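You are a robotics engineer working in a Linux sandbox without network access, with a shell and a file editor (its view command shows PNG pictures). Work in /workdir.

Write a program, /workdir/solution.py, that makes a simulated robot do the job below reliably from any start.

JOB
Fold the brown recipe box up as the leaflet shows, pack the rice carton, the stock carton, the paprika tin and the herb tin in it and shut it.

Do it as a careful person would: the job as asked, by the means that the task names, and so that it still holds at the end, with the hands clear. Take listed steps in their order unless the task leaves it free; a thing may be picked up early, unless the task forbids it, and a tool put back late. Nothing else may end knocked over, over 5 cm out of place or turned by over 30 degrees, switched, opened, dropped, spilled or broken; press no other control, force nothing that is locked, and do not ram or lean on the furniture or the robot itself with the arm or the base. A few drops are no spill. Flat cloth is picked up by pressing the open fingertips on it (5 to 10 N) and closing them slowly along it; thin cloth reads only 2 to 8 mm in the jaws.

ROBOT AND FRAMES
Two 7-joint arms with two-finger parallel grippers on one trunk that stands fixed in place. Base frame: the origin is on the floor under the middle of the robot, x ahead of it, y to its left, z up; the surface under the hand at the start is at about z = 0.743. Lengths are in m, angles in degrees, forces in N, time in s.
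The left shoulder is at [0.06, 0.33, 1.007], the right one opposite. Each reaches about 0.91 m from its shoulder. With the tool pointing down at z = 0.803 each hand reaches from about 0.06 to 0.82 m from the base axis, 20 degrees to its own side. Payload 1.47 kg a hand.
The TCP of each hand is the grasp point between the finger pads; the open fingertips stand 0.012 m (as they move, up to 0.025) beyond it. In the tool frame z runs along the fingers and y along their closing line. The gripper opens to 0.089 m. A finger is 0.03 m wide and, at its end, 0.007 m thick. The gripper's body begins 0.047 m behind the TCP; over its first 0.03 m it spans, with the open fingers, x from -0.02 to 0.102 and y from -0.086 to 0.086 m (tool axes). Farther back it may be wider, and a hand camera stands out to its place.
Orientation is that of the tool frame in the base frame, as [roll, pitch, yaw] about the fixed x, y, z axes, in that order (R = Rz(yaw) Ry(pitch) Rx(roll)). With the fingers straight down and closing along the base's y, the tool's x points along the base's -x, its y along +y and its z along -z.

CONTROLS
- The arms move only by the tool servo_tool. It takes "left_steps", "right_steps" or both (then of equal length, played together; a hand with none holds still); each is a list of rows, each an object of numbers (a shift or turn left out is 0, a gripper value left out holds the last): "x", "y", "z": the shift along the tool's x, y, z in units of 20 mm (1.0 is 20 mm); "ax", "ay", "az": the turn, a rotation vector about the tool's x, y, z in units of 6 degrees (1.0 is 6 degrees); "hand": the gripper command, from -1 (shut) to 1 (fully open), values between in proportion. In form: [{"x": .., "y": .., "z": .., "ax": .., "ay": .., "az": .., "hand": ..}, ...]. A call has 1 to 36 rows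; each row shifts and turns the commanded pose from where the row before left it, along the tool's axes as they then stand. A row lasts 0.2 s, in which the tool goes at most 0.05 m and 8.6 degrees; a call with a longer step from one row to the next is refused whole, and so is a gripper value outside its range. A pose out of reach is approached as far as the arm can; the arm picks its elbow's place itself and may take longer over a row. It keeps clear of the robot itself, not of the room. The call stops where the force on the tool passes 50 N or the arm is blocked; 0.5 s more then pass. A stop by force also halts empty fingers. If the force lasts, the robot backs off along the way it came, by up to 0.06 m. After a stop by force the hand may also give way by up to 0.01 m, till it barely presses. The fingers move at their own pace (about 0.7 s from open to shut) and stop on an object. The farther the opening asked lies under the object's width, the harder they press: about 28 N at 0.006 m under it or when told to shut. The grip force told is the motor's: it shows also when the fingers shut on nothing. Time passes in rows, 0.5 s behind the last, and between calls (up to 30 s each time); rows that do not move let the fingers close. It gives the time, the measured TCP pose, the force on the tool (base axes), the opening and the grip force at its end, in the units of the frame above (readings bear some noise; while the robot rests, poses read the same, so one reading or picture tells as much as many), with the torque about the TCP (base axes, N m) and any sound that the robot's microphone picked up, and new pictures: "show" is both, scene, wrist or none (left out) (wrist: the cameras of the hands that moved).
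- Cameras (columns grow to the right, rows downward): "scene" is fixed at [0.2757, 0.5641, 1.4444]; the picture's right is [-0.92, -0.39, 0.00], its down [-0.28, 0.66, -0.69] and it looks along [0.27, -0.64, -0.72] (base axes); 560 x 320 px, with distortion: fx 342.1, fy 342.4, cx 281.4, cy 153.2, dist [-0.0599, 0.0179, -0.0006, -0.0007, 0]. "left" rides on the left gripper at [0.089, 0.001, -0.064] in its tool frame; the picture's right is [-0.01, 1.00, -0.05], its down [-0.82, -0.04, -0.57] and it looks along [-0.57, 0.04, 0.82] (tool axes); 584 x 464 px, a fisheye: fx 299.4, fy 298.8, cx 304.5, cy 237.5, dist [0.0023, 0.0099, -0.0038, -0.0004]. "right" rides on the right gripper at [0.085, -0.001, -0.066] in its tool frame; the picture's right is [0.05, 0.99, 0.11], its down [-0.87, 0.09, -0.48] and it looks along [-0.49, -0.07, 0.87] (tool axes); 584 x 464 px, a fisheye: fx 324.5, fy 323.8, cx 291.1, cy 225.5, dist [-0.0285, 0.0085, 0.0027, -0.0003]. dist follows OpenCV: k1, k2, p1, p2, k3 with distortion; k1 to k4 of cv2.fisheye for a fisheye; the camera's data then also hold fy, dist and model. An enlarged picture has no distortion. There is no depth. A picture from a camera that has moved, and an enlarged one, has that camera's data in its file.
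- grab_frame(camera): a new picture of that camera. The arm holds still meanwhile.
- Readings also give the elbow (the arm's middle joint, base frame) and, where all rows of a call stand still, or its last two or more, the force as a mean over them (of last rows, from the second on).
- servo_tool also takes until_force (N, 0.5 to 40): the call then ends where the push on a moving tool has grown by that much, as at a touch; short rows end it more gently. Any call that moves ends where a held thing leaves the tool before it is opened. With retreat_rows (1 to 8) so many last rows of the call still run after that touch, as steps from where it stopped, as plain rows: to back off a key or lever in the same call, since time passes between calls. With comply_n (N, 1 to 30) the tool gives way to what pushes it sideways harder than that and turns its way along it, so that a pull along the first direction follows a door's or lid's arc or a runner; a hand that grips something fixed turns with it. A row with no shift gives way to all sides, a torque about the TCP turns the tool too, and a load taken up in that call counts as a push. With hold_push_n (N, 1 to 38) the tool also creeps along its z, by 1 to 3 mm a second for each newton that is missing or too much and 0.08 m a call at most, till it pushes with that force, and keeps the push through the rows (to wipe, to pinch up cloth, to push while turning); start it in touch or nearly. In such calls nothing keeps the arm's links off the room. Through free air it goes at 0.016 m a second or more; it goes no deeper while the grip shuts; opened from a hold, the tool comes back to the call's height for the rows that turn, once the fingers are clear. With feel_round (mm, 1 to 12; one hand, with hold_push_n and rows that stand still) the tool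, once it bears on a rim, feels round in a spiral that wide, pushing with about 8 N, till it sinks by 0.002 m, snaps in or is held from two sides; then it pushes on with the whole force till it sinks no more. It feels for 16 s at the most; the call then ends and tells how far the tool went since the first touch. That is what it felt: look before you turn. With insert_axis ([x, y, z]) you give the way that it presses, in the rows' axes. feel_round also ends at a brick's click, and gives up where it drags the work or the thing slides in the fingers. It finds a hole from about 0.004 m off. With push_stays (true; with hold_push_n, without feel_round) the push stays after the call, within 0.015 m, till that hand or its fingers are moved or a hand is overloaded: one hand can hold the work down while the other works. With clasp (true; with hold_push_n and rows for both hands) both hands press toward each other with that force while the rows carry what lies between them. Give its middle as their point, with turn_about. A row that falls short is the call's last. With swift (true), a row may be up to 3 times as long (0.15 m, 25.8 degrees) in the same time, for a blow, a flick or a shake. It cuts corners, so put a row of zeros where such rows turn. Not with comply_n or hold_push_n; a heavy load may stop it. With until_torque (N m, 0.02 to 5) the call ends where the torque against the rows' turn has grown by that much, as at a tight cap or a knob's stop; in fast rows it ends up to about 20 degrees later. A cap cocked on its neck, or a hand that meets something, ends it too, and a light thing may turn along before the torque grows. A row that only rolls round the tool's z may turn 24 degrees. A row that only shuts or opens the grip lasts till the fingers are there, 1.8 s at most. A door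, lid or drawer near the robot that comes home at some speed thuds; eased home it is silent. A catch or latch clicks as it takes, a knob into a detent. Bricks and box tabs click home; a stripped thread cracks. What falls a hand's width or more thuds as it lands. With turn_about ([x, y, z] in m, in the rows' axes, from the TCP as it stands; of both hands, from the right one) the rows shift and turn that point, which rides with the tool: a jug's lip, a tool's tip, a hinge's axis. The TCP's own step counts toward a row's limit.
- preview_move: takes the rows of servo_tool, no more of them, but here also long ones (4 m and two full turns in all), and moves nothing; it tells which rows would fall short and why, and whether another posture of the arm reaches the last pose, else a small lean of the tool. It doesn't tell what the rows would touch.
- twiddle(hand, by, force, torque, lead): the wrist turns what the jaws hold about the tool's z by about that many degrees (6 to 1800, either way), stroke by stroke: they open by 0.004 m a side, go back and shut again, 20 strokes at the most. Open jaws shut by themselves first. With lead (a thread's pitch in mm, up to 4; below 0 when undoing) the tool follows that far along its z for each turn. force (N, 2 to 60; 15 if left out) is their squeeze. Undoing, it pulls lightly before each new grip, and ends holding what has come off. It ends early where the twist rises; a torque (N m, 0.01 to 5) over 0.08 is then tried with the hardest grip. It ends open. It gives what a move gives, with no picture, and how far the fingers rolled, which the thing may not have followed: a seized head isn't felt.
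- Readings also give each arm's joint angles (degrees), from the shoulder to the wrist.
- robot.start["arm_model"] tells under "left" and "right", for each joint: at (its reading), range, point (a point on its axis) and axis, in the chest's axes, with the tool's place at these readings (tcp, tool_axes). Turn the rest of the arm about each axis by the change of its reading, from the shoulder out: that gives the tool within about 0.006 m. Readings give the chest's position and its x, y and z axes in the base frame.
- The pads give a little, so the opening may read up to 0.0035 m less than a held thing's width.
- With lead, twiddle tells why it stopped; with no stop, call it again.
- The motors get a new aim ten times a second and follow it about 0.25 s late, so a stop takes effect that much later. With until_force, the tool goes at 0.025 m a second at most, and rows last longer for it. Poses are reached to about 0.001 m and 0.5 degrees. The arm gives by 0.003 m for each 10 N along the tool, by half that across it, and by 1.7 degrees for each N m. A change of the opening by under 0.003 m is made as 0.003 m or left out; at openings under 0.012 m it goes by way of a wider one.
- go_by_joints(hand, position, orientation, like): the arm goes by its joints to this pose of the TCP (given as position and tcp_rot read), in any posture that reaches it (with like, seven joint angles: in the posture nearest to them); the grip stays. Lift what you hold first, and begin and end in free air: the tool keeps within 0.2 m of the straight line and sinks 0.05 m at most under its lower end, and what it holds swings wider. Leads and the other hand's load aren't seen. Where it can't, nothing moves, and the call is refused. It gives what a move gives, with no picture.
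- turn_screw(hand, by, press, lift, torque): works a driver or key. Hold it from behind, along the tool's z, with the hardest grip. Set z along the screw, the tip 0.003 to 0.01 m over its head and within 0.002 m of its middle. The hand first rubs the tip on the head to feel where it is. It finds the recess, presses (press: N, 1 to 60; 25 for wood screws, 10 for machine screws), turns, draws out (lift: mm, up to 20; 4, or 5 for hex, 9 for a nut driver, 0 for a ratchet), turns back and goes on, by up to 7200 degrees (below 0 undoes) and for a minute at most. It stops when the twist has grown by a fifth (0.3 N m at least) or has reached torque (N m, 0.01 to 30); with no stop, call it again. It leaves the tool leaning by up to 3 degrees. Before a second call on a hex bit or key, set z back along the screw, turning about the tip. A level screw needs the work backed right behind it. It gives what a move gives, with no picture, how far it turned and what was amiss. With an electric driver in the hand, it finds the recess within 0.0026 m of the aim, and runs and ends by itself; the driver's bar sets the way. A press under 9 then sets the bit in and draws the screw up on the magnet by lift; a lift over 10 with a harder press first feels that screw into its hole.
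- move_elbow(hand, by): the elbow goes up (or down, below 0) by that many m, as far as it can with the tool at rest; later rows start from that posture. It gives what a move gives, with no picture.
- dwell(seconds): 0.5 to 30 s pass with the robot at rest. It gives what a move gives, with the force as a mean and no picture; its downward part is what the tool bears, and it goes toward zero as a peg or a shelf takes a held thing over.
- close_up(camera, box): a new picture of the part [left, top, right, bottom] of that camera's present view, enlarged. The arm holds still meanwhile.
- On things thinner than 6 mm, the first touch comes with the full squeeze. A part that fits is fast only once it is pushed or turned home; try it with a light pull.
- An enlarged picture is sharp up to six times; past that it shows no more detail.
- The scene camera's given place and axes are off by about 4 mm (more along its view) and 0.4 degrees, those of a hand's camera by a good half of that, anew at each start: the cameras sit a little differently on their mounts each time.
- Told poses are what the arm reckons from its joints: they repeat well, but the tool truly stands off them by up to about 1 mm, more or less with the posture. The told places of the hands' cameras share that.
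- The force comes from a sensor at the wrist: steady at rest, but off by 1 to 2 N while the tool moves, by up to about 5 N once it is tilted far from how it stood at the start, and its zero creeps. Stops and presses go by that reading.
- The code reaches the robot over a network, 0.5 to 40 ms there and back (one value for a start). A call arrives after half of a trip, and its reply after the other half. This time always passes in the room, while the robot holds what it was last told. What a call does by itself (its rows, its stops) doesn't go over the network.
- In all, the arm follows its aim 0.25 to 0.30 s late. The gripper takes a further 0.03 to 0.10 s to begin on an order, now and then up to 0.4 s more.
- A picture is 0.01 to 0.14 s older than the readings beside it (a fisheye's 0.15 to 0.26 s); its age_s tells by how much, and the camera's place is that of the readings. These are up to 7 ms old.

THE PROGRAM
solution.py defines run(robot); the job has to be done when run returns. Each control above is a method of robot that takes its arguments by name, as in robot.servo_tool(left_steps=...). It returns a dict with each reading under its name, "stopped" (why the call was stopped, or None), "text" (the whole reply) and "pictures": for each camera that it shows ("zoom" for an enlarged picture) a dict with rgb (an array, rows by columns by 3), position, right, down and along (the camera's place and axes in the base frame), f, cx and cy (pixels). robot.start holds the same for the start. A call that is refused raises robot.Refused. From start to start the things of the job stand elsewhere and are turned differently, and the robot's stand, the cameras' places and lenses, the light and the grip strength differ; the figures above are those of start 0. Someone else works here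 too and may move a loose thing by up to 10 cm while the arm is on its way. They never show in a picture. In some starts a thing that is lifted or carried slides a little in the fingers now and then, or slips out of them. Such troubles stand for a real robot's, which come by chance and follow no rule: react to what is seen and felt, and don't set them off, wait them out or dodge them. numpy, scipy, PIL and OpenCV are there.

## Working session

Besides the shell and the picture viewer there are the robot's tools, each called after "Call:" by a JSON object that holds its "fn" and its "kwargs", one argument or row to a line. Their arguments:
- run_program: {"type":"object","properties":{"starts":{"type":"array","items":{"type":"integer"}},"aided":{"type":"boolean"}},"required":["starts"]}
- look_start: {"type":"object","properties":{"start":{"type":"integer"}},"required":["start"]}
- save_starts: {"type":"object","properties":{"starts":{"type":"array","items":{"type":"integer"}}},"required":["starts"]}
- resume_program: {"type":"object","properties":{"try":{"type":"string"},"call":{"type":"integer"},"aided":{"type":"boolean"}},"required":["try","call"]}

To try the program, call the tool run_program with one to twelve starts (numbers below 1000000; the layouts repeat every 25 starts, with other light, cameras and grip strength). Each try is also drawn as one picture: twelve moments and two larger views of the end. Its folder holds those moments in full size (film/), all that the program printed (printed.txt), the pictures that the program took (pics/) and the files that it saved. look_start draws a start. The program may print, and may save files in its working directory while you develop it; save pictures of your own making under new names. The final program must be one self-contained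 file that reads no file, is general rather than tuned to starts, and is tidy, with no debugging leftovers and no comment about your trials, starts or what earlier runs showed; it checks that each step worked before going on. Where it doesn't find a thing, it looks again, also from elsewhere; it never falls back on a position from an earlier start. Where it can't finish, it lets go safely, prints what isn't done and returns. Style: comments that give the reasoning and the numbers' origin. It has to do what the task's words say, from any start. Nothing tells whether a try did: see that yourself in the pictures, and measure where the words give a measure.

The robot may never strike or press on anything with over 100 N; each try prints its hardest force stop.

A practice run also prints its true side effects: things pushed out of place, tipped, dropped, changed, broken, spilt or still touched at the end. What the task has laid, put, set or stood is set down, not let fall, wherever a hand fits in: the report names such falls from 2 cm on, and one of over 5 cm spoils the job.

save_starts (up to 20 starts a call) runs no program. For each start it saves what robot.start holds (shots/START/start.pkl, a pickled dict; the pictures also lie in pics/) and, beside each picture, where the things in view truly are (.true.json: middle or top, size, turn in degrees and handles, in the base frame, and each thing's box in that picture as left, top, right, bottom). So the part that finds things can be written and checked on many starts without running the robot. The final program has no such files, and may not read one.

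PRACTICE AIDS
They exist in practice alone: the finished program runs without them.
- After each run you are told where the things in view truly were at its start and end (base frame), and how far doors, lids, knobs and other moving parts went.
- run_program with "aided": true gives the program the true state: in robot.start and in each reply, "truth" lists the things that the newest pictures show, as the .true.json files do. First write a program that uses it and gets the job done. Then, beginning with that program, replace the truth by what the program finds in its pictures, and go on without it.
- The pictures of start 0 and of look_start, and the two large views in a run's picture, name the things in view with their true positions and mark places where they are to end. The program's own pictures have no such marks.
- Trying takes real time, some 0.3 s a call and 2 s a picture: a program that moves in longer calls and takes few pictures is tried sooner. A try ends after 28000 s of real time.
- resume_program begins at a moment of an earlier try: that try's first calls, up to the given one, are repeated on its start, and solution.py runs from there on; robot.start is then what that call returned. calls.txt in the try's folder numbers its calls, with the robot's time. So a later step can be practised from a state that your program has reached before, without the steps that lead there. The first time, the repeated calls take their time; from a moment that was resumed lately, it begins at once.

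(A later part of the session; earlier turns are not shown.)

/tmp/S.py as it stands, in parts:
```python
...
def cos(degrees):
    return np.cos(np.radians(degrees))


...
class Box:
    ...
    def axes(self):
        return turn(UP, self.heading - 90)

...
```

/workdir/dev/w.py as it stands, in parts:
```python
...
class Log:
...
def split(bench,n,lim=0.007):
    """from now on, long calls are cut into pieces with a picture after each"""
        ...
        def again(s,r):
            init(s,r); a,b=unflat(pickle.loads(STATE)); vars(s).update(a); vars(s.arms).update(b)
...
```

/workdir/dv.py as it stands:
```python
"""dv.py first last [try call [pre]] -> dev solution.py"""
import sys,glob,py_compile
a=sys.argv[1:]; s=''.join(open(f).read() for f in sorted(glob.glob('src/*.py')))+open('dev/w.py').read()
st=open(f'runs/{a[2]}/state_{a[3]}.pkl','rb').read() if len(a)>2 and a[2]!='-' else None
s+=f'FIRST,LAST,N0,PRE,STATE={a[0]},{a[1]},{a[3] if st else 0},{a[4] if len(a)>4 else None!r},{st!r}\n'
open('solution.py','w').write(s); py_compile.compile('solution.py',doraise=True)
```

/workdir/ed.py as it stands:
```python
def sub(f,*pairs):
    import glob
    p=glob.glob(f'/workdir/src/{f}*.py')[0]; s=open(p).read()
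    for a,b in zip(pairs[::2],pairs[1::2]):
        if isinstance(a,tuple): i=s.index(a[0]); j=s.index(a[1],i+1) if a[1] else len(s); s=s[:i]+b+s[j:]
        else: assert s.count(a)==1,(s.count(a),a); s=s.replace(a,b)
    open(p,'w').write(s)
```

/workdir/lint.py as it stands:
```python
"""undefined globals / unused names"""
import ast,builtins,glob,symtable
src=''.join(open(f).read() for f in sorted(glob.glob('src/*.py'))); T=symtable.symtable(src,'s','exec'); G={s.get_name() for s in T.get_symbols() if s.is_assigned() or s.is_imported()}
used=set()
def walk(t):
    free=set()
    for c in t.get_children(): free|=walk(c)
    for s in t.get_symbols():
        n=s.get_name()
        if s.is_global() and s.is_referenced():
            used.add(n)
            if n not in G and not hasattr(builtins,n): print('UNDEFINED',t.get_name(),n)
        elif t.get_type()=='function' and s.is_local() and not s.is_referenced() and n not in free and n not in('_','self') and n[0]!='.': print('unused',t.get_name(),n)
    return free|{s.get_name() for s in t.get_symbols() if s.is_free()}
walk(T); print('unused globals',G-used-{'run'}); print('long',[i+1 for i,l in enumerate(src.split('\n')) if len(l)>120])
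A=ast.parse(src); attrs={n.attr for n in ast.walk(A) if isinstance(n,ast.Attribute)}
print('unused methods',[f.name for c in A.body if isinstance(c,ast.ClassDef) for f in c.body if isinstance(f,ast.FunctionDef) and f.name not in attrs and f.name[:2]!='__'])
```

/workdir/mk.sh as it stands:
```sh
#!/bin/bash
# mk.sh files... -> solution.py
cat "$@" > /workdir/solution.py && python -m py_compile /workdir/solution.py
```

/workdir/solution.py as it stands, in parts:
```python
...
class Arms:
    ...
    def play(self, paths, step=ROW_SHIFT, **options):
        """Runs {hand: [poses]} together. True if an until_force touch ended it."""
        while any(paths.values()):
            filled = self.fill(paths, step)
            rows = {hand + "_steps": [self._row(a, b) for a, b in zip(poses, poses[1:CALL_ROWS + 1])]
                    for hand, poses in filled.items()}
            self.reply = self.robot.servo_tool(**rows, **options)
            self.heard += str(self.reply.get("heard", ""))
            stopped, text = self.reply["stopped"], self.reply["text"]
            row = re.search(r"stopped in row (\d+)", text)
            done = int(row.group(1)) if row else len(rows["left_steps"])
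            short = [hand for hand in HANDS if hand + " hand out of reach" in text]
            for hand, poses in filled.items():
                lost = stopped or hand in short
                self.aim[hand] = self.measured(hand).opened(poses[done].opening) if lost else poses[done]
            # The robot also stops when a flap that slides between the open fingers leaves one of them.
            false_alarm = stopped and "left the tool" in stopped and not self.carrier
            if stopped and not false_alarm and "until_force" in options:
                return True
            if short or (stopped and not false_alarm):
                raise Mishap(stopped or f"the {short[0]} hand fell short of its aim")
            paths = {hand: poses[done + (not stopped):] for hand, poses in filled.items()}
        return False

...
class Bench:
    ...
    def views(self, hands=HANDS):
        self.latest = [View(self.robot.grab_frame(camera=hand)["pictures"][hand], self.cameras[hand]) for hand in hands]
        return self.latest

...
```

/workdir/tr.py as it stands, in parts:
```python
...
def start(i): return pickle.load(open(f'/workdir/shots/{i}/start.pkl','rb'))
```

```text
truly, parts that move: brown recipe box right front ear turns from 90 (shut) to 0 (open) degrees: -0 at the start, -0 to 164.1 on the way, 89.6 at the end; brown recipe box front wall turns from 90 (shut) to 0 (open) degrees: 0 at the start, -4.5 to 129.6 on the way, 89.3 at the end; brown recipe box right outer wall turns from 90 (shut) to 0 (open) degrees: 0 at the start, 0 to 90.4 on the way, 89.6 at the end; brown recipe box right wall top turns from 90 (shut) to 0 (open) degrees: 0 at the start, 0 to 98.4 on the way, 92.5 at the end; brown recipe box right inner wall turns from 90 (shut) to 0 (open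) degrees: 0 at the start, 0 to 109.5 on the way, 86.9 at the end; brown recipe box left wall top turns from 90 (shut) to 0 (open) degrees: 0 at the start, 0 to 98.2 on the way, 93 at the end; brown recipe box left inner wall turns from 90 (shut) to 0 (open) degrees: 0 at the start, 0 to 109.2 on the way, 86.4 at the end; brown recipe box left outer wall turns from 90 (shut) to 0 (open) degrees: 0 at the start, 0 to 90.4 on the way, 89.6 at the end
The box is folded, packed and shut.

start 329: the program ran to its end; ended at 825 s after 423 calls; force stops 0; side effects: none; picture: runs/088_start329/film.png
truly, at the start (base frame, m): brown recipe box middle [0.508, 0.13, 0.746], turned -99.0 degrees; rice carton middle [0.444, 0.44, 0.761], turned -78.0 degrees; brown recipe box inside top [0.512, 0.129, 0.748], turned -99.0 degrees; stock carton middle [0.474, -0.183, 0.758], turned -54.0 degrees; paprika tin middle [0.63, 0.41, 0.759], turned -109.0 degrees; herb tin middle [0.706, -0.094, 0.759], turned -107.0 degrees; brown recipe box right front ear middle [0.391, 0.008, 0.746], turned to -0.0 degrees (shut 90.0, open 0.0); brown recipe box left front ear middle [0.435, 0.282, 0.746], turned to -0.0 degrees (shut 90.0, open 0.0); brown recipe box right wall top middle [0.481, -0.041, 0.746], turned to 0.0 degrees (shut 90.0, open 0.0); brown recipe box right inner wall middle [0.476, -0.072, 0.746], turned to 0.0 degrees (shut 90.0, open 0.0); brown recipe box right outer wall middle [0.486, -0.009, 0.746], turned to 0.0 degrees (shut 90.0, open 0.0); brown recipe box front wall middle [0.412, 0.145, 0.746], turned to 0.0 degrees (shut 90.0, open 0.0); brown recipe box left outer wall middle [0.53, 0.269, 0.746], turned to 0.0 degrees (shut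 90.0, open 0.0); brown recipe box left wall top middle [0.535, 0.301, 0.746], turned to 0.0 degrees (shut 90.0, open 0.0); brown recipe box left inner wall middle [0.54, 0.332, 0.746], turned to 0.0 degrees (shut 90.0, open 0.0); brown recipe box right back ear middle [0.581, -0.022, 0.746], turned to 0.0 degrees (shut 90.0, open 0.0)
truly, at the end (base frame, m): brown recipe box left wall top middle [0.477, 0.148, 0.804], turned to 93.4 degrees (shut 90.0, open 0.0); brown recipe box right wall top middle [0.497, -0.067, 0.804], turned to 92.2 degrees (shut 90.0, open 0.0); brown recipe box left lid wing middle [0.479, 0.138, 0.781], turned to 95.8 degrees (shut 90.0, open 0.0); brown recipe box right lid wing middle [0.497, -0.058, 0.781], turned to 94.2 degrees (shut 90.0, open 0.0); brown recipe box left outer wall middle [0.477, 0.152, 0.776], turned to 89.5 degrees (shut 90.0, open 0.0); brown recipe box left inner wall middle [0.478, 0.145, 0.775], turned to 85.9 degrees (shut 90.0, open 0.0); brown recipe box right outer wall middle [0.498, -0.071, 0.776], turned to 89.5 degrees (shut 90.0, open 0.0); brown recipe box right inner wall middle [0.497, -0.064, 0.776], turned to 87.1 degrees (shut 90.0, open 0.0); brown recipe box front wall middle [0.419, 0.034, 0.775], turned to 89.3 degrees (shut 90.0, open 0.0); brown recipe box lid middle [0.488, 0.041, 0.802], turned to 91.5 degrees (shut 90.0, open 0.0); brown recipe box tuck flap middle [0.422, 0.034, 0.774], turned to 88.0 degrees (shut 90.0, open 0.0); brown recipe box back wall middle [0.555, 0.047, 0.776], turned to 90.5 degrees (shut 90.0, open 0.0)
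truly, parts that move: brown recipe box right front ear turns from 90 (shut) to 0 (open) degrees: -0 at the start, -0 to 161.9 on the way, 89.6 at the end; brown recipe box left front ear turns from 90 (shut) to 0 (open) degrees: -0 at the start, -0 to 161.6 on the way, 89.6 at the end; brown recipe box right wall top turns from 90 (shut) to 0 (open) degrees: 0 at the start, 0 to 98.9 on the way, 92.2 at the end; brown recipe box right inner wall turns from 90 (shut) to 0 (open) degrees: 0 at the start, 0 to 108.4 on the way, 87.1 at the end; brown recipe box right outer wall turns from 90 (shut) to 0 (open) degrees: 0 at the start, 0 to 90.4 on the way, 89.5 at the end; brown recipe box front wall turns from 90 (shut) to 0 (open) degrees: 0 at the start, -4.4 to 125.6 on the way, 89.3 at the end; brown recipe box left outer wall turns from 90 (shut) to 0 (open) degrees: 0 at the start, 0 to 90.5 on the way, 89.5 at the end; brown recipe box left wall top turns from 90 (shut) to 0 (open) degrees: 0 at the start, 0 to 98.6 on the way, 93.4 at the end
The box is folded, packed and shut.
```

```bash
cd /workdir && cp solution.py bak/solution_087.py && ls runs/088_start322 && sed -n '296,422p' runs/088_start322/calls.txt | cut -c1-70 | awk '{printf "%s | ", $0} END{print ""}' | sed 's/servo_tool/s/g; s/grab_frame/G/g' | cut -c1-3500; ls runs/088_start322/pics | grep png | tail -50 | tr '\n' ' '
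```

```text
calls.txt
film
film.png
pics
printed.txt
solution.py
296 601.4 s s | 297 602.1 s s | 298 602.2 s G | 299 602.2 s G | 300 605.7 s s | 301 606.5 s s | 302 606.5 s G | 303 606.6 s G | 304 610.2 s s | 305 610.2 s G | 306 610.3 s G | 307 618.1 s s | 308 618.1 s G | 309 618.2 s G | 310 622.1 s s | 311 623.3 s move_elbow | 312 627.7 s s | 313 628.5 s s | 314 628.5 s G | 315 630.2 s s | 316 631.7 s s | 317 632.7 s s | 318 636.5 s s | 319 638.4 s s | 320 638.5 s G | 321 646.4 s s | 322 647.4 s s | 323 648.9 s move_elbow | 324 648.9 s G | 325 649.0 s G | 326 656.3 s s | 327 657.1 s s | 328 664.9 s s | 329 666.8 s s | 330 666.8 s G | 331 669.2 s s | 332 671.9 s s | 333 672.0 s G | 334 672.0 s G | 335 675.5 s s | 336 675.5 s G | 337 675.6 s G | 338 679.0 s s | 339 679.1 s G | 340 679.2 s G | 341 687.0 s s | 342 687.0 s G | 343 687.1 s G | 344 690.3 s s | 345 691.6 s move_elbow | 346 693.8 s s | 347 693.9 s G | 348 695.6 s s | 349 697.1 s s | 350 698.2 s s | 351 700.3 s s | 352 702.3 s s | 353 703.3 s move_elbow | 354 703.3 s G | 355 711.2 s s | 356 712.2 s s | 357 713.5 s move_elbow | 358 714.3 s s | 359 714.3 s G | 360 714.4 s G | 361 721.7 s s | 362 722.5 s s | 363 730.3 s s | 364 732.5 s s | 365 732.5 s G | 366 734.5 s s | 367 737.2 s s | 368 737.3 s G | 369 737.4 s G | 370 740.8 s s | 371 741.8 s move_elbow | 372 741.9 s G | 373 741.9 s G | 374 745.5 s s | 375 745.5 s G | 376 745.6 s G | 377 753.5 s s | 378 753.5 s G | 379 753.6 s G | 380 757.5 s s | 381 759.0 s move_elbow | 382 761.6 s s | 383 761.6 s G | 384 763.3 s s | 385 765.0 s s | 386 766.0 s s | 387 768.0 s s | 388 770.9 s s | 389 771.0 s G | 390 771.0 s G | 391 774.5 s s | 392 775.5 s move_elbow | 393 775.6 s G | 394 775.6 s G | 395 779.1 s s | 396 779.1 s G | 397 779.2 s G | 398 787.0 s s | 399 787.0 s G |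 400 787.1 s G | 401 790.4 s s | 402 793.0 s s | 403 793.0 s G | 404 794.7 s s | 405 796.2 s s | 406 797.4 s s | 407 800.0 s s | 408 802.0 s s | 409 802.9 s move_elbow | 410 803.0 s G | 411 810.9 s s | 412 811.9 s s | 413 813.2 s move_elbow | 414 814.0 s s | 415 814.0 s G | 416 814.1 s G | 417 815.2 s s | 418 816.6 s s | 419 817.9 s s | 420 818.7 s s | 421 820.1 s s | 422 821.5 s s | 
323_right.png 328_left.png 330_left.png 343_left.png 344_right.png 347_left.png 348_right.png 350_left.png 351_right.png 353_left.png 354_right.png 360_left.png 366_left.png 370_left.png 371_right.png 377_left.png 380_left.png 381_right.png 383_left.png 384_right.png 386_left.png 387_right.png 389_left.png 390_right.png 394_left.png 402_left.png 407_left.png 408_right.png 413_left.png 417_left.png 418_right.png 421_left.png 422_right.png 424_left.png 425_right.png 427_left.png 428_right.png 432_left.png 438_left.png 439_right.png 442_left.png 443_right.png 446_left.png 447_right.png 449_left.png 450_right.png 453_left.png 460_left.png 465_left.png 466_right.png 
```

```bash
cd /workdir && python - <<'EOF'
import cv2,numpy as np
N=['314','319','321','328','330','343','360','366','370','377','394','402','413','432','453','460']
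import os
F=[f'runs/088_start322/pics/{n}_left.png' for n in N]; F=[f for f in F if os.path.exists(f)][-12:]
I=[cv2.putText(cv2.resize(cv2.imread(f),(350,278)),f[-12:-9],(5,20),0,.7,(0,255,255),2) for f in F]
cv2.imwrite('/tmp/m322.png',np.vstack([np.hstack(I[i:i+4]) for i in (0,4,8)]))
EOF
python dv.py 0 14
```

```text
(no output)
```

View /tmp/m322.png

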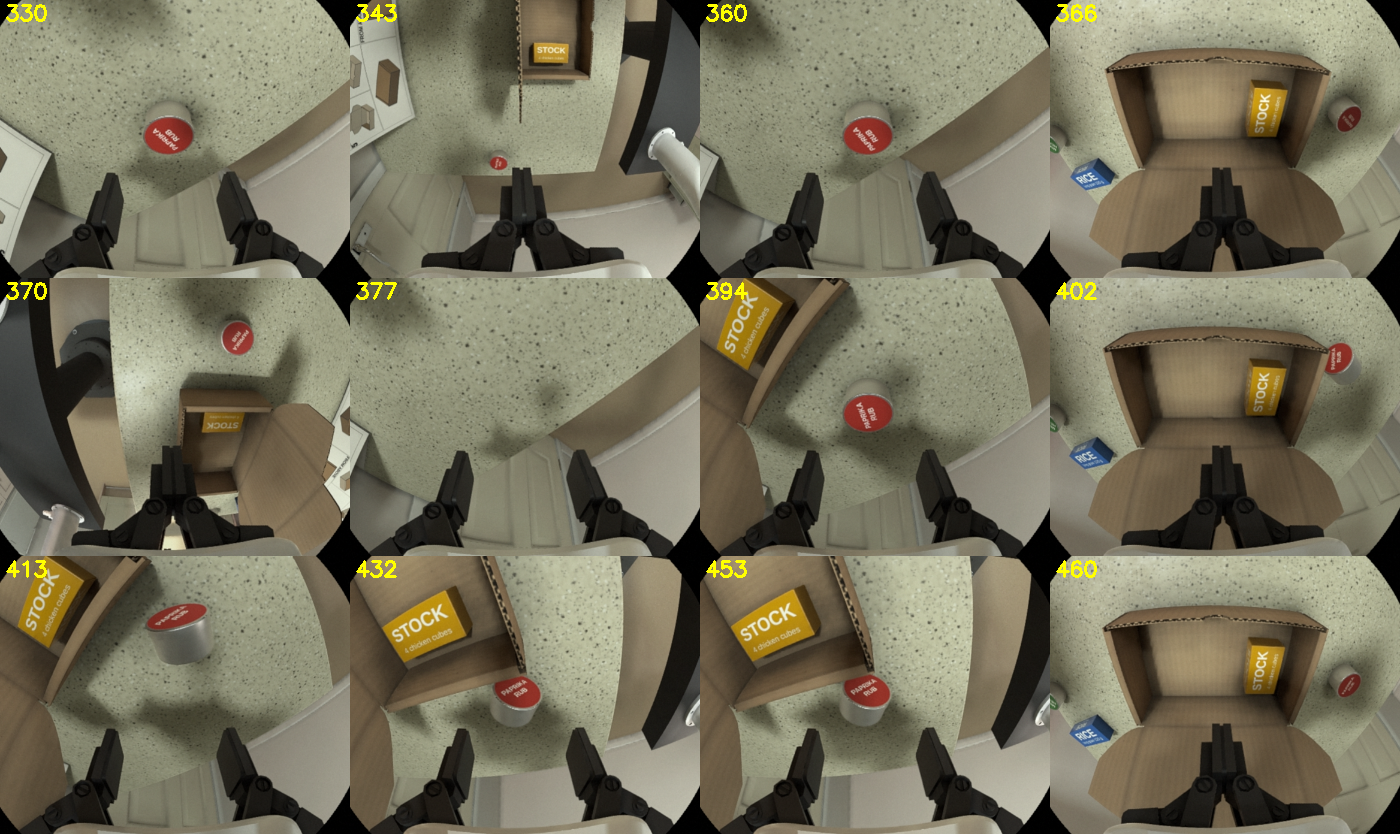

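```bash
cd /workdir && python dv.py 0 8 && echo built
```

```text
built
```

Call:
{"fn": "run_program", "kwargs": {
  "starts": [322],
  "aided": true
}}

```text
start 322: the program ran to its end; ended at 695 s after 347 calls; force stops 0; side effects: none; picture: runs/089_start322/film.png
truly, at the start (base frame, m): brown recipe box middle [0.467, 0.114, 0.734], turned -78.0 degrees; rice carton middle [0.654, -0.221, 0.746], turned 26.0 degrees; brown recipe box inside top [0.471, 0.115, 0.735], turned -78.0 degrees; stock carton middle [0.436, 0.387, 0.746], turned -66.0 degrees; paprika tin middle [0.632, 0.351, 0.747], turned -96.0 degrees; herb tin middle [0.428, -0.238, 0.747], turned -128.0 degrees; brown recipe box right inner wall middle [0.51, -0.082, 0.734], turned to 0.0 degrees (shut 90.0, open 0.0); brown recipe box right wall top middle [0.503, -0.05, 0.734], turned to 0.0 degrees (shut 90.0, open 0.0); brown recipe box right front ear middle [0.402, -0.035, 0.734], turned to -0.0 degrees (shut 90.0, open 0.0); brown recipe box right outer wall middle [0.496, -0.018, 0.734], turned to 0.0 degrees (shut 90.0, open 0.0); brown recipe box left outer wall middle [0.438, 0.246, 0.734], turned to 0.0 degrees (shut 90.0, open 0.0); brown recipe box right back ear middle [0.588, 0.006, 0.734], turned to 0.0 degrees (shut 90.0, open 0.0); brown recipe box left wall top middle [0.431, 0.279, 0.734], turned to 0.0 degrees (shut 90.0, open 0.0); brown recipe box left front ear middle [0.345, 0.223, 0.734], turned to -0.0 degrees (shut 90.0, open 0.0); brown recipe box left inner wall middle [0.424, 0.311, 0.734], turned to 0.0 degrees (shut 90.0, open 0.0); brown recipe box front wall middle [0.373, 0.094, 0.734], turned to 0.0 degrees (shut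 90.0, open 0.0)
truly, at the end (base frame, m): brown recipe box middle [0.488, 0.043, 0.734], turned -85.0 degrees; rice carton middle [0.654, -0.221, 0.746], turned 26.0 degrees; brown recipe box inside top [0.492, 0.043, 0.735], turned -85.0 degrees; stock carton middle [0.485, 0.103, 0.749], turned 96.0 degrees; paprika tin middle [0.523, 0.056, 0.75], turned -121.0 degrees; herb tin middle [0.552, -0.269, 0.747], turned -125.0 degrees; brown recipe box back wall middle [0.555, 0.049, 0.764], turned to 89.4 degrees (shut 90.0, open 0.0); brown recipe box lid middle [0.557, 0.049, 0.858], turned to -1.3 degrees (shut 90.0, open 0.0); brown recipe box right wall top middle [0.497, -0.059, 0.793], turned to 91.9 degrees (shut 90.0, open 0.0); brown recipe box right inner wall middle [0.496, -0.055, 0.764], turned to 87.4 degrees (shut 90.0, open 0.0); brown recipe box right outer wall middle [0.497, -0.062, 0.764], turned to 89.5 degrees (shut 90.0, open 0.0); brown recipe box right front ear middle [0.459, -0.062, 0.763], turned to 89.6 degrees (shut 90.0, open 0.0); brown recipe box right lid wing middle [0.567, -0.067, 0.86], turned to 0.0 degrees (shut 90.0, open 0.0); brown recipe box front wall middle [0.421, 0.037, 0.763], turned to 89.2 degrees (shut 90.0, open 0.0); brown recipe box left wall top middle [0.479, 0.145, 0.793], turned to 93.3 degrees (shut 90.0, open 0.0); brown recipe box left inner wall middle [0.48, 0.141, 0.763], turned to 86.0 degrees (shut 90.0, open 0.0)
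truly, parts that move: brown recipe box right inner wall turns from 90 (shut) to 0 (open) degrees: 0 at the start, 0 to 108.2 on the way, 87.4 at the end; brown recipe box right wall top turns from 90 (shut) to 0 (open) degrees: 0 at the start, 0 to 99.5 on the way, 91.9 at the end; brown recipe box right front ear turns from 90 (shut) to 0 (open) degrees: -0 at the start, -0 to 166.3 on the way, 89.6 at the end; brown recipe box right outer wall turns from 90 (shut) to 0 (open) degrees: 0 at the start, 0 to 90.4 on the way, 89.5 at the end; brown recipe box left outer wall turns from 90 (shut) to 0 (open) degrees: 0 at the start, 0 to 90.4 on the way, 89.5 at the end; brown recipe box right back ear turns from 90 (shut) to 0 (open) degrees: 0 at the start, -0.2 to 145.4 on the way, 89.6 at the end; brown recipe box left wall top turns from 90 (shut) to 0 (open) degrees: 0 at the start, 0 to 98.6 on the way, 93.3 at the end; brown recipe box left front ear turns from 90 (shut) to 0 (open) degrees: -0 at the start, -0 to 167.6 on the way, 89.6 at the end
The box is folded, packed and shut.
```

```bash
cd /workdir && cp bak/solution_087.py solution.py && grep "item paprika" runs/089_start322/dev.txt | head -2 | sed 's/array//g' | cut -c1-170; sed -n '/> pack_item paprika/,$p' runs/089_start322/dev.txt | grep -v "fit \|item [rhs]" | sed 's/array//g' | cut -c1-170 | head -40; n=$(grep "> pack_item paprika" runs/089_start322/dev.txt | grep -o "^\[[0-9]*" | tr -d '['); python lp.py 089_start322 $n 347 l | cut -c1-100 | head -48
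```

```text
[17 30s]   item paprika tin tilt 0 z 15 (([632.5, 351.8]), ([50.2, 50.2, 30.4])) err (([0.5, 0.8]), 0, ([0.2, 0.2, 0.4]))
[45 72s]   item paprika tin tilt 0 z 15 (([632. , 351.7]), ([50.2, 50.2, 30.4])) err (([0. , 0.7]), 0, ([0.2, 0.2, 0.4]))
[307 617s] > pack_item paprika tin
[307 617s] > pick paprika tin
[310 622s]   item paprika tin tilt 0 z 15 (([632.2, 350.8]), ([50.2, 50.2, 30.4])) err (([ 0.2, -0.2]), 0, ([0.2, 0.2, 0.4]))
[313 627s] > carry left
[314 629s]    # ['stopped in row 10 (left hand): the held thing left the tool; the commanded pose is now the measured one']
[314 629s] > look_inside left
[317 636s]   item paprika tin tilt 0 z 12 (([606.4, 301.7]), ([50.2, 50.2, 30.4])) err (([-3.6, -3.3]), 0, ([0.2, 0.2, 0.4]))
[324 655s] > pick paprika tin
[327 664s]   item paprika tin tilt 0 z 15 (([609.9, 304.3]), ([50.2, 50.2, 30.4])) err (([-0.1, -0.7]), 0, ([0.2, 0.2, 0.4]))
[327 664s] > pick paprika tin
[330 667s]   item paprika tin tilt 0 z 15 (([609.7, 305.6]), ([50.2, 50.2, 30.4])) err (([-0.3,  0.6]), 0, ([0.2, 0.2, 0.4]))
[333 671s] > carry left
[335 677s] > carry left
[336 680s] > set_down
[339 686s] > look_inside left
[342 688s]   item paprika tin tilt 0 z 15 (([523.7,  42.9]), ([50.2, 50.2, 30.4])) err (([-0.3, -1.1]), 0, ([0.2, 0.2, 0.4]))
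[342 688s] > shove left
[347 695s] end {'back': 89, 'lid': -1, 'right top': 92, 'right inner': 87, 'right outer': 90, 'front': 89, 'right lid wing': 0, 'left top': 93, 'left inner': 86, 'left ou
[212.  134.1  59.3] [487.4  43.2 732.3] 4.6
307 617s 1r |L -23.8 1.5 46.4 w0.0 g17 F 0.1 -0.4 -0.1  
308 622s 20r |L -292.9 163.5 90.2 w70.0 g0 F 0.7 -0.3 0.1  
309 622s 1r |L -292.2 164.8 89.3 w70.0 g0 F 0.1 -0.1 -0.3  
311 624s 5r |L -291.1 165.2 42.1 w70.0 g0 F 0.3 -0.2 -0.2  
312 626s 1r |L -291.3 164.4 18.8 w70.0 g0 F 0.2 -0.0 -0.1  
313 627s 1r |L -291.8 164.9 14.7 w49.1 g18 F 0.1 0.1 -0.2  
314 629s 26r |L -286.7 80.0 56.6 w45.2 g0 F -0.0 -0.6 0.0  stopped in row 10 (left hand): the held 
315 634s 19r |L -0.5 -3.5 130.2 w0.0 g20 F 0.1 -0.1 0.1  
316 636s 1r |L 1.9 -2.7 130.4 w0.0 g20 F 0.1 -0.1 0.0  
318 644s 36r |L -117.0 -87.4 168.2 w0.0 g20 F 0.3 -0.1 0.1  
319 645s 2r |L -120.3 -90.3 169.6 w0.0 g20 F 0.1 -0.1 0.2  
320 646s 0r |L -120.5 -89.6 169.3 w0.0 g20 F 0.5 0.1 -0.2  
323 654s 32r |L -120.1 -89.5 169.7 w0.0 g20 F 0.3 -0.3 0.1  
324 655s 1r |L -120.1 -89.5 169.7 w0.0 g20 F 0.2 -0.3 -0.2  
325 663s 36r |L -289.5 149.1 94.5 w70.0 g0 F 0.6 -0.4 0.2  
326 664s 6r |L -290.4 165.4 88.9 w70.0 g0 F 0.3 -0.5 -0.1  
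328 666s 5r |L -246.3 137.5 88.9 w70.0 g0 F 0.2 -0.2 0.1  
329 667s 1r |L -248.4 138.6 89.1 w70.0 g0 F -0.0 -0.3 -0.2  
331 669s 5r |L -249.7 138.5 42.7 w70.0 g0 F 0.5 -0.4 0.2  
332 670s 1r |L -249.9 138.2 19.7 w70.0 g0 F -0.1 0.1 0.3  
333 671s 1r |L -250.3 138.8 15.5 w49.1 g19 F -0.1 -0.8 0.4  
334 677s 27r |L -179.2 -28.7 93.4 w49.1 g18 F 0.3 -0.1 -0.3  
336 680s 8r |L 2.7 31.2 91.9 w49.1 g19 F 0.3 -0.1 0.1  
337 684s 2r |L 3.0 32.1 18.3 w49.1 g19 F 0.9 -0.4 0.6  stopped in row 2 (left hand): the force 
338 685s 1r |L 2.9 31.9 19.2 w55.3 g0 F 0.5 -0.0 0.0  
339 686s 4r |L 2.7 32.2 49.6 w55.3 g0 F 0.2 -0.1 0.2  
340 687s 4r |L 0.2 -3.1 129.2 w0.0 g19 F 0.3 -0.3 0.1  
341 688s 0r |L 0.1 -2.7 130.0 w0.0 g19 F 0.6 -0.1 0.2  
343 691s 7r |L 45.4 36.6 48.2 w0.0 g20 F 0.4 -0.2 0.5  
344 692s 1r |L 44.8 36.6 18.6 w0.0 g20 F 0.4 -0.0 0.0  
345 694s 7r |L 30.5 36.4 18.2 w0.0 g20 F 0.4 -0.1 0.0  
346 695s 1r |L 29.6 36.2 47.3 w0.0 g19 F 0.2 -0.0 0.4  
```

```bash
cd /workdir && head -3 runs/088_start322/calls.txt; sed -n '280,299p' runs/088_start322/calls.txt | tr '\n' '|' | sed 's/servo_tool/s/g; s/grab_frame/G/g'; echo; cat > solution.py <<'EOF'
def run(robot):
    print([l for l in robot.start["text"].split("\n") if not l.startswith(("right_", "chest", "left_elbow"))])
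    r = robot.grab_frame(camera="left")
    print([(t["name"], t["centre"], t.get("tilt")) for t in r["truth"] if "tin" in t["name"]])
EOF
```

```text
1 2.2 s go_by_joints
2 4.3 s go_by_joints
3 6.2 s servo_tool
280 573.9 s s|281 581.9 s s|282 583.6 s s|283 584.4 s s|284 584.5 s G|285 585.8 s s|286 585.8 s G|287 587.5 s s|288 589.0 s s|289 590.2 s s|290 591.5 s s|291 592.3 s s|292 593.5 s s|293 594.5 s s|294 596.9 s s|295 598.6 s move_elbow|296 601.4 s s|297 602.1 s s|298 602.2 s G|299 602.2 s G|
```

Call:
{"fn": "resume_program", "kwargs": {
  "try": "088_start322",
  "call": 290,
  "aided": true
}}

```text
start 322: the program ran to its end; ended at 592 s after 1 calls; force stops 0; side effects: none; picture: runs/090_start322/film.png
truly, at the start (base frame, m): brown recipe box middle [0.467, 0.114, 0.734], turned -78.0 degrees; rice carton middle [0.654, -0.221, 0.746], turned 26.0 degrees; brown recipe box inside top [0.471, 0.115, 0.735], turned -78.0 degrees; stock carton middle [0.436, 0.387, 0.746], turned -66.0 degrees; paprika tin middle [0.632, 0.351, 0.747], turned -96.0 degrees; herb tin middle [0.428, -0.238, 0.747], turned -128.0 degrees; brown recipe box right inner wall middle [0.51, -0.082, 0.734], turned to 0.0 degrees (shut 90.0, open 0.0); brown recipe box right wall top middle [0.503, -0.05, 0.734], turned to 0.0 degrees (shut 90.0, open 0.0); brown recipe box right front ear middle [0.402, -0.035, 0.734], turned to -0.0 degrees (shut 90.0, open 0.0); brown recipe box right outer wall middle [0.496, -0.018, 0.734], turned to 0.0 degrees (shut 90.0, open 0.0); brown recipe box left outer wall middle [0.438, 0.246, 0.734], turned to 0.0 degrees (shut 90.0, open 0.0); brown recipe box right back ear middle [0.588, 0.006, 0.734], turned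 to 0.0 degrees (shut 90.0, open 0.0); brown recipe box left wall top middle [0.431, 0.279, 0.734], turned to 0.0 degrees (shut 90.0, open 0.0); brown recipe box left front ear middle [0.345, 0.223, 0.734], turned to -0.0 degrees (shut 90.0, open 0.0); brown recipe box left inner wall middle [0.424, 0.311, 0.734], turned to 0.0 degrees (shut 90.0, open 0.0); brown recipe box front wall middle [0.373, 0.094, 0.734], turned to 0.0 degrees (shut 90.0, open 0.0)
truly, at the end (base frame, m): brown recipe box middle [0.48, 0.041, 0.734], turned -87.0 degrees; rice carton middle [0.654, -0.221, 0.746], turned 26.0 degrees; paprika tin middle [0.593, 0.377, 0.747], turned -101.0 degrees; herb tin middle [0.552, -0.27, 0.747], turned -127.0 degrees; brown recipe box left lid wing middle [0.545, 0.161, 0.86], turned to -1.8 degrees (shut 90.0, open 0.0); brown recipe box left outer wall middle [0.475, 0.147, 0.764], turned to 89.5 degrees (shut 90.0, open 0.0); brown recipe box back wall middle [0.548, 0.045, 0.764], turned to 89.2 degrees (shut 90.0, open 0.0); brown recipe box lid middle [0.55, 0.045, 0.858], turned to -0.8 degrees (shut 90.0, open 0.0); brown recipe box right lid wing middle [0.556, -0.071, 0.86], turned to 0.0 degrees (shut 90.0, open 0.0); brown recipe box right wall top middle [0.486, -0.061, 0.793], turned to 91.8 degrees (shut 90.0, open 0.0); brown recipe box right front ear middle [0.448, -0.063, 0.763], turned to 89.6 degrees (shut 90.0, open 0.0); brown recipe box right outer wall middle [0.486, -0.064, 0.764], turned to 89.5 degrees (shut 90.0, open 0.0); brown recipe box right inner wall middle [0.485, -0.057, 0.764], turned to 87.5 degrees (shut 90.0, open 0.0); brown recipe box tuck flap middle [0.553, 0.045, 0.95], turned to -0.4 degrees (shut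 90.0, open 0.0); brown recipe box front wall middle [0.413, 0.038, 0.763], turned to 89.2 degrees (shut 90.0, open 0.0); recipe box leaflet middle [0.915, 0.043, 0.865], turned -88.0 degrees
truly, parts that move: brown recipe box right inner wall turns from 90 (shut) to 0 (open) degrees: 0 at the start, 0 to 106.8 on the way, 87.5 at the end; brown recipe box right wall top turns from 90 (shut) to 0 (open) degrees: 0 at the start, 0 to 98.6 on the way, 91.8 at the end; brown recipe box right front ear turns from 90 (shut) to 0 (open) degrees: -0 at the start, -0 to 167 on the way, 89.6 at the end; brown recipe box right outer wall turns from 90 (shut) to 0 (open) degrees: 0 at the start, 0 to 90.4 on the way, 89.5 at the end; brown recipe box left outer wall turns from 90 (shut) to 0 (open) degrees: 0 at the start, 0 to 90.5 on the way, 89.5 at the end; brown recipe box right back ear turns from 90 (shut) to 0 (open) degrees: 0 at the start, -0.1 to 142.7 on the way, 89.6 at the end; brown recipe box left wall top turns from 90 (shut) to 0 (open) degrees: 0 at the start, 0 to 98.4 on the way, 93.5 at the end; brown recipe box left front ear turns from 90 (shut) to 0 (open) degrees: -0 at the start, -0 to 166.4 on the way, 89.6 at the end
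['time_s: 591.5', 'left_position: [0.6505, 0.324, 0.7689]', 'left_tcp_rot: [180.0, 9.9, -134.8]', 'left_force: [-0.1, 0.0, 0.3]', 'left_mean force: [-0.21, 0.07, 0.18]', 'left_torque: [-0.01, 0.0, 0.02]', 'left_width: 0.0419', 'left_grasp_force: 0.1', 'left_joint angles: [129.3, -65.7, -109.3, 100.4, -78.5, 67.9, -89.6]', "left joints allow a turn about the tool's z of: [80.0, -270.0]", "right joints allow a turn about the tool's z of: [360.0, -100.0]"]
[('paprika tin', [0.593, 0.377, 0.747], 0), ('herb tin', [0.552, -0.27, 0.747], 0)]
```

Call:
{"fn": "resume_program", "kwargs": {
  "try": "088_start322",
  "call": 385,
  "aided": true
}}

```text
start 322: the program ran to its end; ended at 763 s after 1 calls; force stops 0; side effects: none; picture: runs/091_start322/film.png
truly, at the start (base frame, m): brown recipe box middle [0.467, 0.114, 0.734], turned -78.0 degrees; rice carton middle [0.654, -0.221, 0.746], turned 26.0 degrees; brown recipe box inside top [0.471, 0.115, 0.735], turned -78.0 degrees; stock carton middle [0.436, 0.387, 0.746], turned -66.0 degrees; paprika tin middle [0.632, 0.351, 0.747], turned -96.0 degrees; herb tin middle [0.428, -0.238, 0.747], turned -128.0 degrees; brown recipe box right inner wall middle [0.51, -0.082, 0.734], turned to 0.0 degrees (shut 90.0, open 0.0); brown recipe box right wall top middle [0.503, -0.05, 0.734], turned to 0.0 degrees (shut 90.0, open 0.0); brown recipe box right front ear middle [0.402, -0.035, 0.734], turned to -0.0 degrees (shut 90.0, open 0.0); brown recipe box right outer wall middle [0.496, -0.018, 0.734], turned to 0.0 degrees (shut 90.0, open 0.0); brown recipe box left outer wall middle [0.438, 0.246, 0.734], turned to 0.0 degrees (shut 90.0, open 0.0); brown recipe box right back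 ear middle [0.588, 0.006, 0.734], turned to 0.0 degrees (shut 90.0, open 0.0); brown recipe box left wall top middle [0.431, 0.279, 0.734], turned to 0.0 degrees (shut 90.0, open 0.0); brown recipe box left front ear middle [0.345, 0.223, 0.734], turned to -0.0 degrees (shut 90.0, open 0.0); brown recipe box left inner wall middle [0.424, 0.311, 0.734], turned to 0.0 degrees (shut 90.0, open 0.0); brown recipe box front wall middle [0.373, 0.094, 0.734], turned to 0.0 degrees (shut 90.0, open 0.0)
truly, at the end (base frame, m): brown recipe box middle [0.5, 0.046, 0.734], turned -96.0 degrees; rice carton middle [0.654, -0.221, 0.746], turned 26.0 degrees; brown recipe box inside top [0.504, 0.045, 0.735], turned -96.0 degrees; stock carton middle [0.512, 0.104, 0.749], turned 84.0 degrees; paprika tin middle [0.603, 0.344, 0.747], turned -98.0 degrees; herb tin middle [0.552, -0.27, 0.747], turned -127.0 degrees; brown recipe box left outer wall middle [0.512, 0.151, 0.764], turned to 89.5 degrees (shut 90.0, open 0.0); brown recipe box left wall top middle [0.511, 0.147, 0.793], turned to 93.5 degrees (shut 90.0, open 0.0); brown recipe box left lid wing middle [0.58, 0.153, 0.86], turned to -1.5 degrees (shut 90.0, open 0.0); brown recipe box right lid wing middle [0.554, -0.077, 0.86], turned to 0.0 degrees (shut 90.0, open 0.0); brown recipe box front wall middle [0.433, 0.053, 0.763], turned to 89.3 degrees (shut 90.0, open 0.0); brown recipe box back wall middle [0.567, 0.038, 0.764], turned to 89.4 degrees (shut 90.0, open 0.0); brown recipe box lid middle [0.567, 0.038, 0.858], turned to 0.6 degrees (shut 90.0, open 0.0); brown recipe box right wall top middle [0.488, -0.056, 0.793], turned to 91.8 degrees (shut 90.0, open 0.0); brown recipe box right outer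 wall middle [0.488, -0.059, 0.764], turned to 89.5 degrees (shut 90.0, open 0.0); brown recipe box right inner wall middle [0.489, -0.052, 0.764], turned to 87.5 degrees (shut 90.0, open 0.0)
truly, parts that move: brown recipe box right inner wall turns from 90 (shut) to 0 (open) degrees: 0 at the start, 0 to 87.5 on the way, 87.5 at the end; brown recipe box right wall top turns from 90 (shut) to 0 (open) degrees: 0 at the start, 0 to 91.8 on the way, 91.8 at the end; brown recipe box right front ear turns from 90 (shut) to 0 (open) degrees: -0 at the start, -0 to 89.6 on the way, 89.6 at the end; brown recipe box right outer wall turns from 90 (shut) to 0 (open) degrees: 0 at the start, 0 to 89.5 on the way, 89.5 at the end; brown recipe box left outer wall turns from 90 (shut) to 0 (open) degrees: 0 at the start, 0 to 89.5 on the way, 89.5 at the end; brown recipe box right back ear turns from 90 (shut) to 0 (open) degrees: 0 at the start, 0 to 0 on the way, 0 at the end; brown recipe box left wall top turns from 90 (shut) to 0 (open) degrees: 0 at the start, 0 to 93.5 on the way, 93.5 at the end; brown recipe box left front ear turns from 90 (shut) to 0 (open) degrees: -0 at the start, -0 to -0 on the way, -0 at the end
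['time_s: 763.1', 'left_position: [0.5325, 0.445, 0.7541]', 'left_tcp_rot: [-179.9, 10.1, -141.4]', 'left_force: [0.1, -0.3, 0.3]', 'left_torque: [0.04, 0.0, 0.03]', 'left_width: 0.0691', 'left_grasp_force: 0.0', 'left_joint angles: [-87.1, 80.9, 84.3, 126.2, -96.0, 77.8, -101.2]', "left joints allow a turn about the tool's z of: [70.0, -280.0]", "right joints allow a turn about the tool's z of: [360.0, -20.0]", 'hardest press of base, trunk or arm so far: 56 N', 'stops so far: 1']
[('paprika tin', [0.603, 0.344, 0.747], 0), ('herb tin', [0.552, -0.27, 0.747], 0)]
```

```bash
cd /workdir && python - <<'EOF'
from ed import sub
sub('a_','''        joint's range; with an upright hand the fifth joint shows how far. Relative rows add up
        their errors, by some 2 mm in a long swing. Both are put right, and the sensor is tared."""''',
'''        joint's range; with a nearly upright hand the fifth joint shows how far. Relative rows add
        up their errors, by some 2 mm in a long swing. Both are put right, and the sensor is tared."""''',
'goal.axes[2, 2] < -0.99 and','-goal.axes[2, 2] > cos(11) and')
sub('e_','''BEFORE_LID = 0.088
''','''BEFORE_LID = 0.088
# An item that slips out or is moved by someone costs two rounds, one of them to find it again.
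ROUNDS = 24
''',
'''    """Takes an item off the taboo cells of the map."""
    for _ in range(6):''','''    """Takes an item off the taboo cells of the map."""
    for _ in range(ROUNDS):''',
'for _ in range(9):','for _ in range(ROUNDS):',
'for margin in (0.0, 0.004, 0.008))','for margin in (0.0, 0.004, 0.008, 0.016))')
EOF
./mk.sh src/*.py && python lint.py | tail -3 && diff bak/solution_087.py solution.py | grep -c '^>' && cp -r src bak/src_092
```

```text
unused globals set()
long []
unused methods []
8
```

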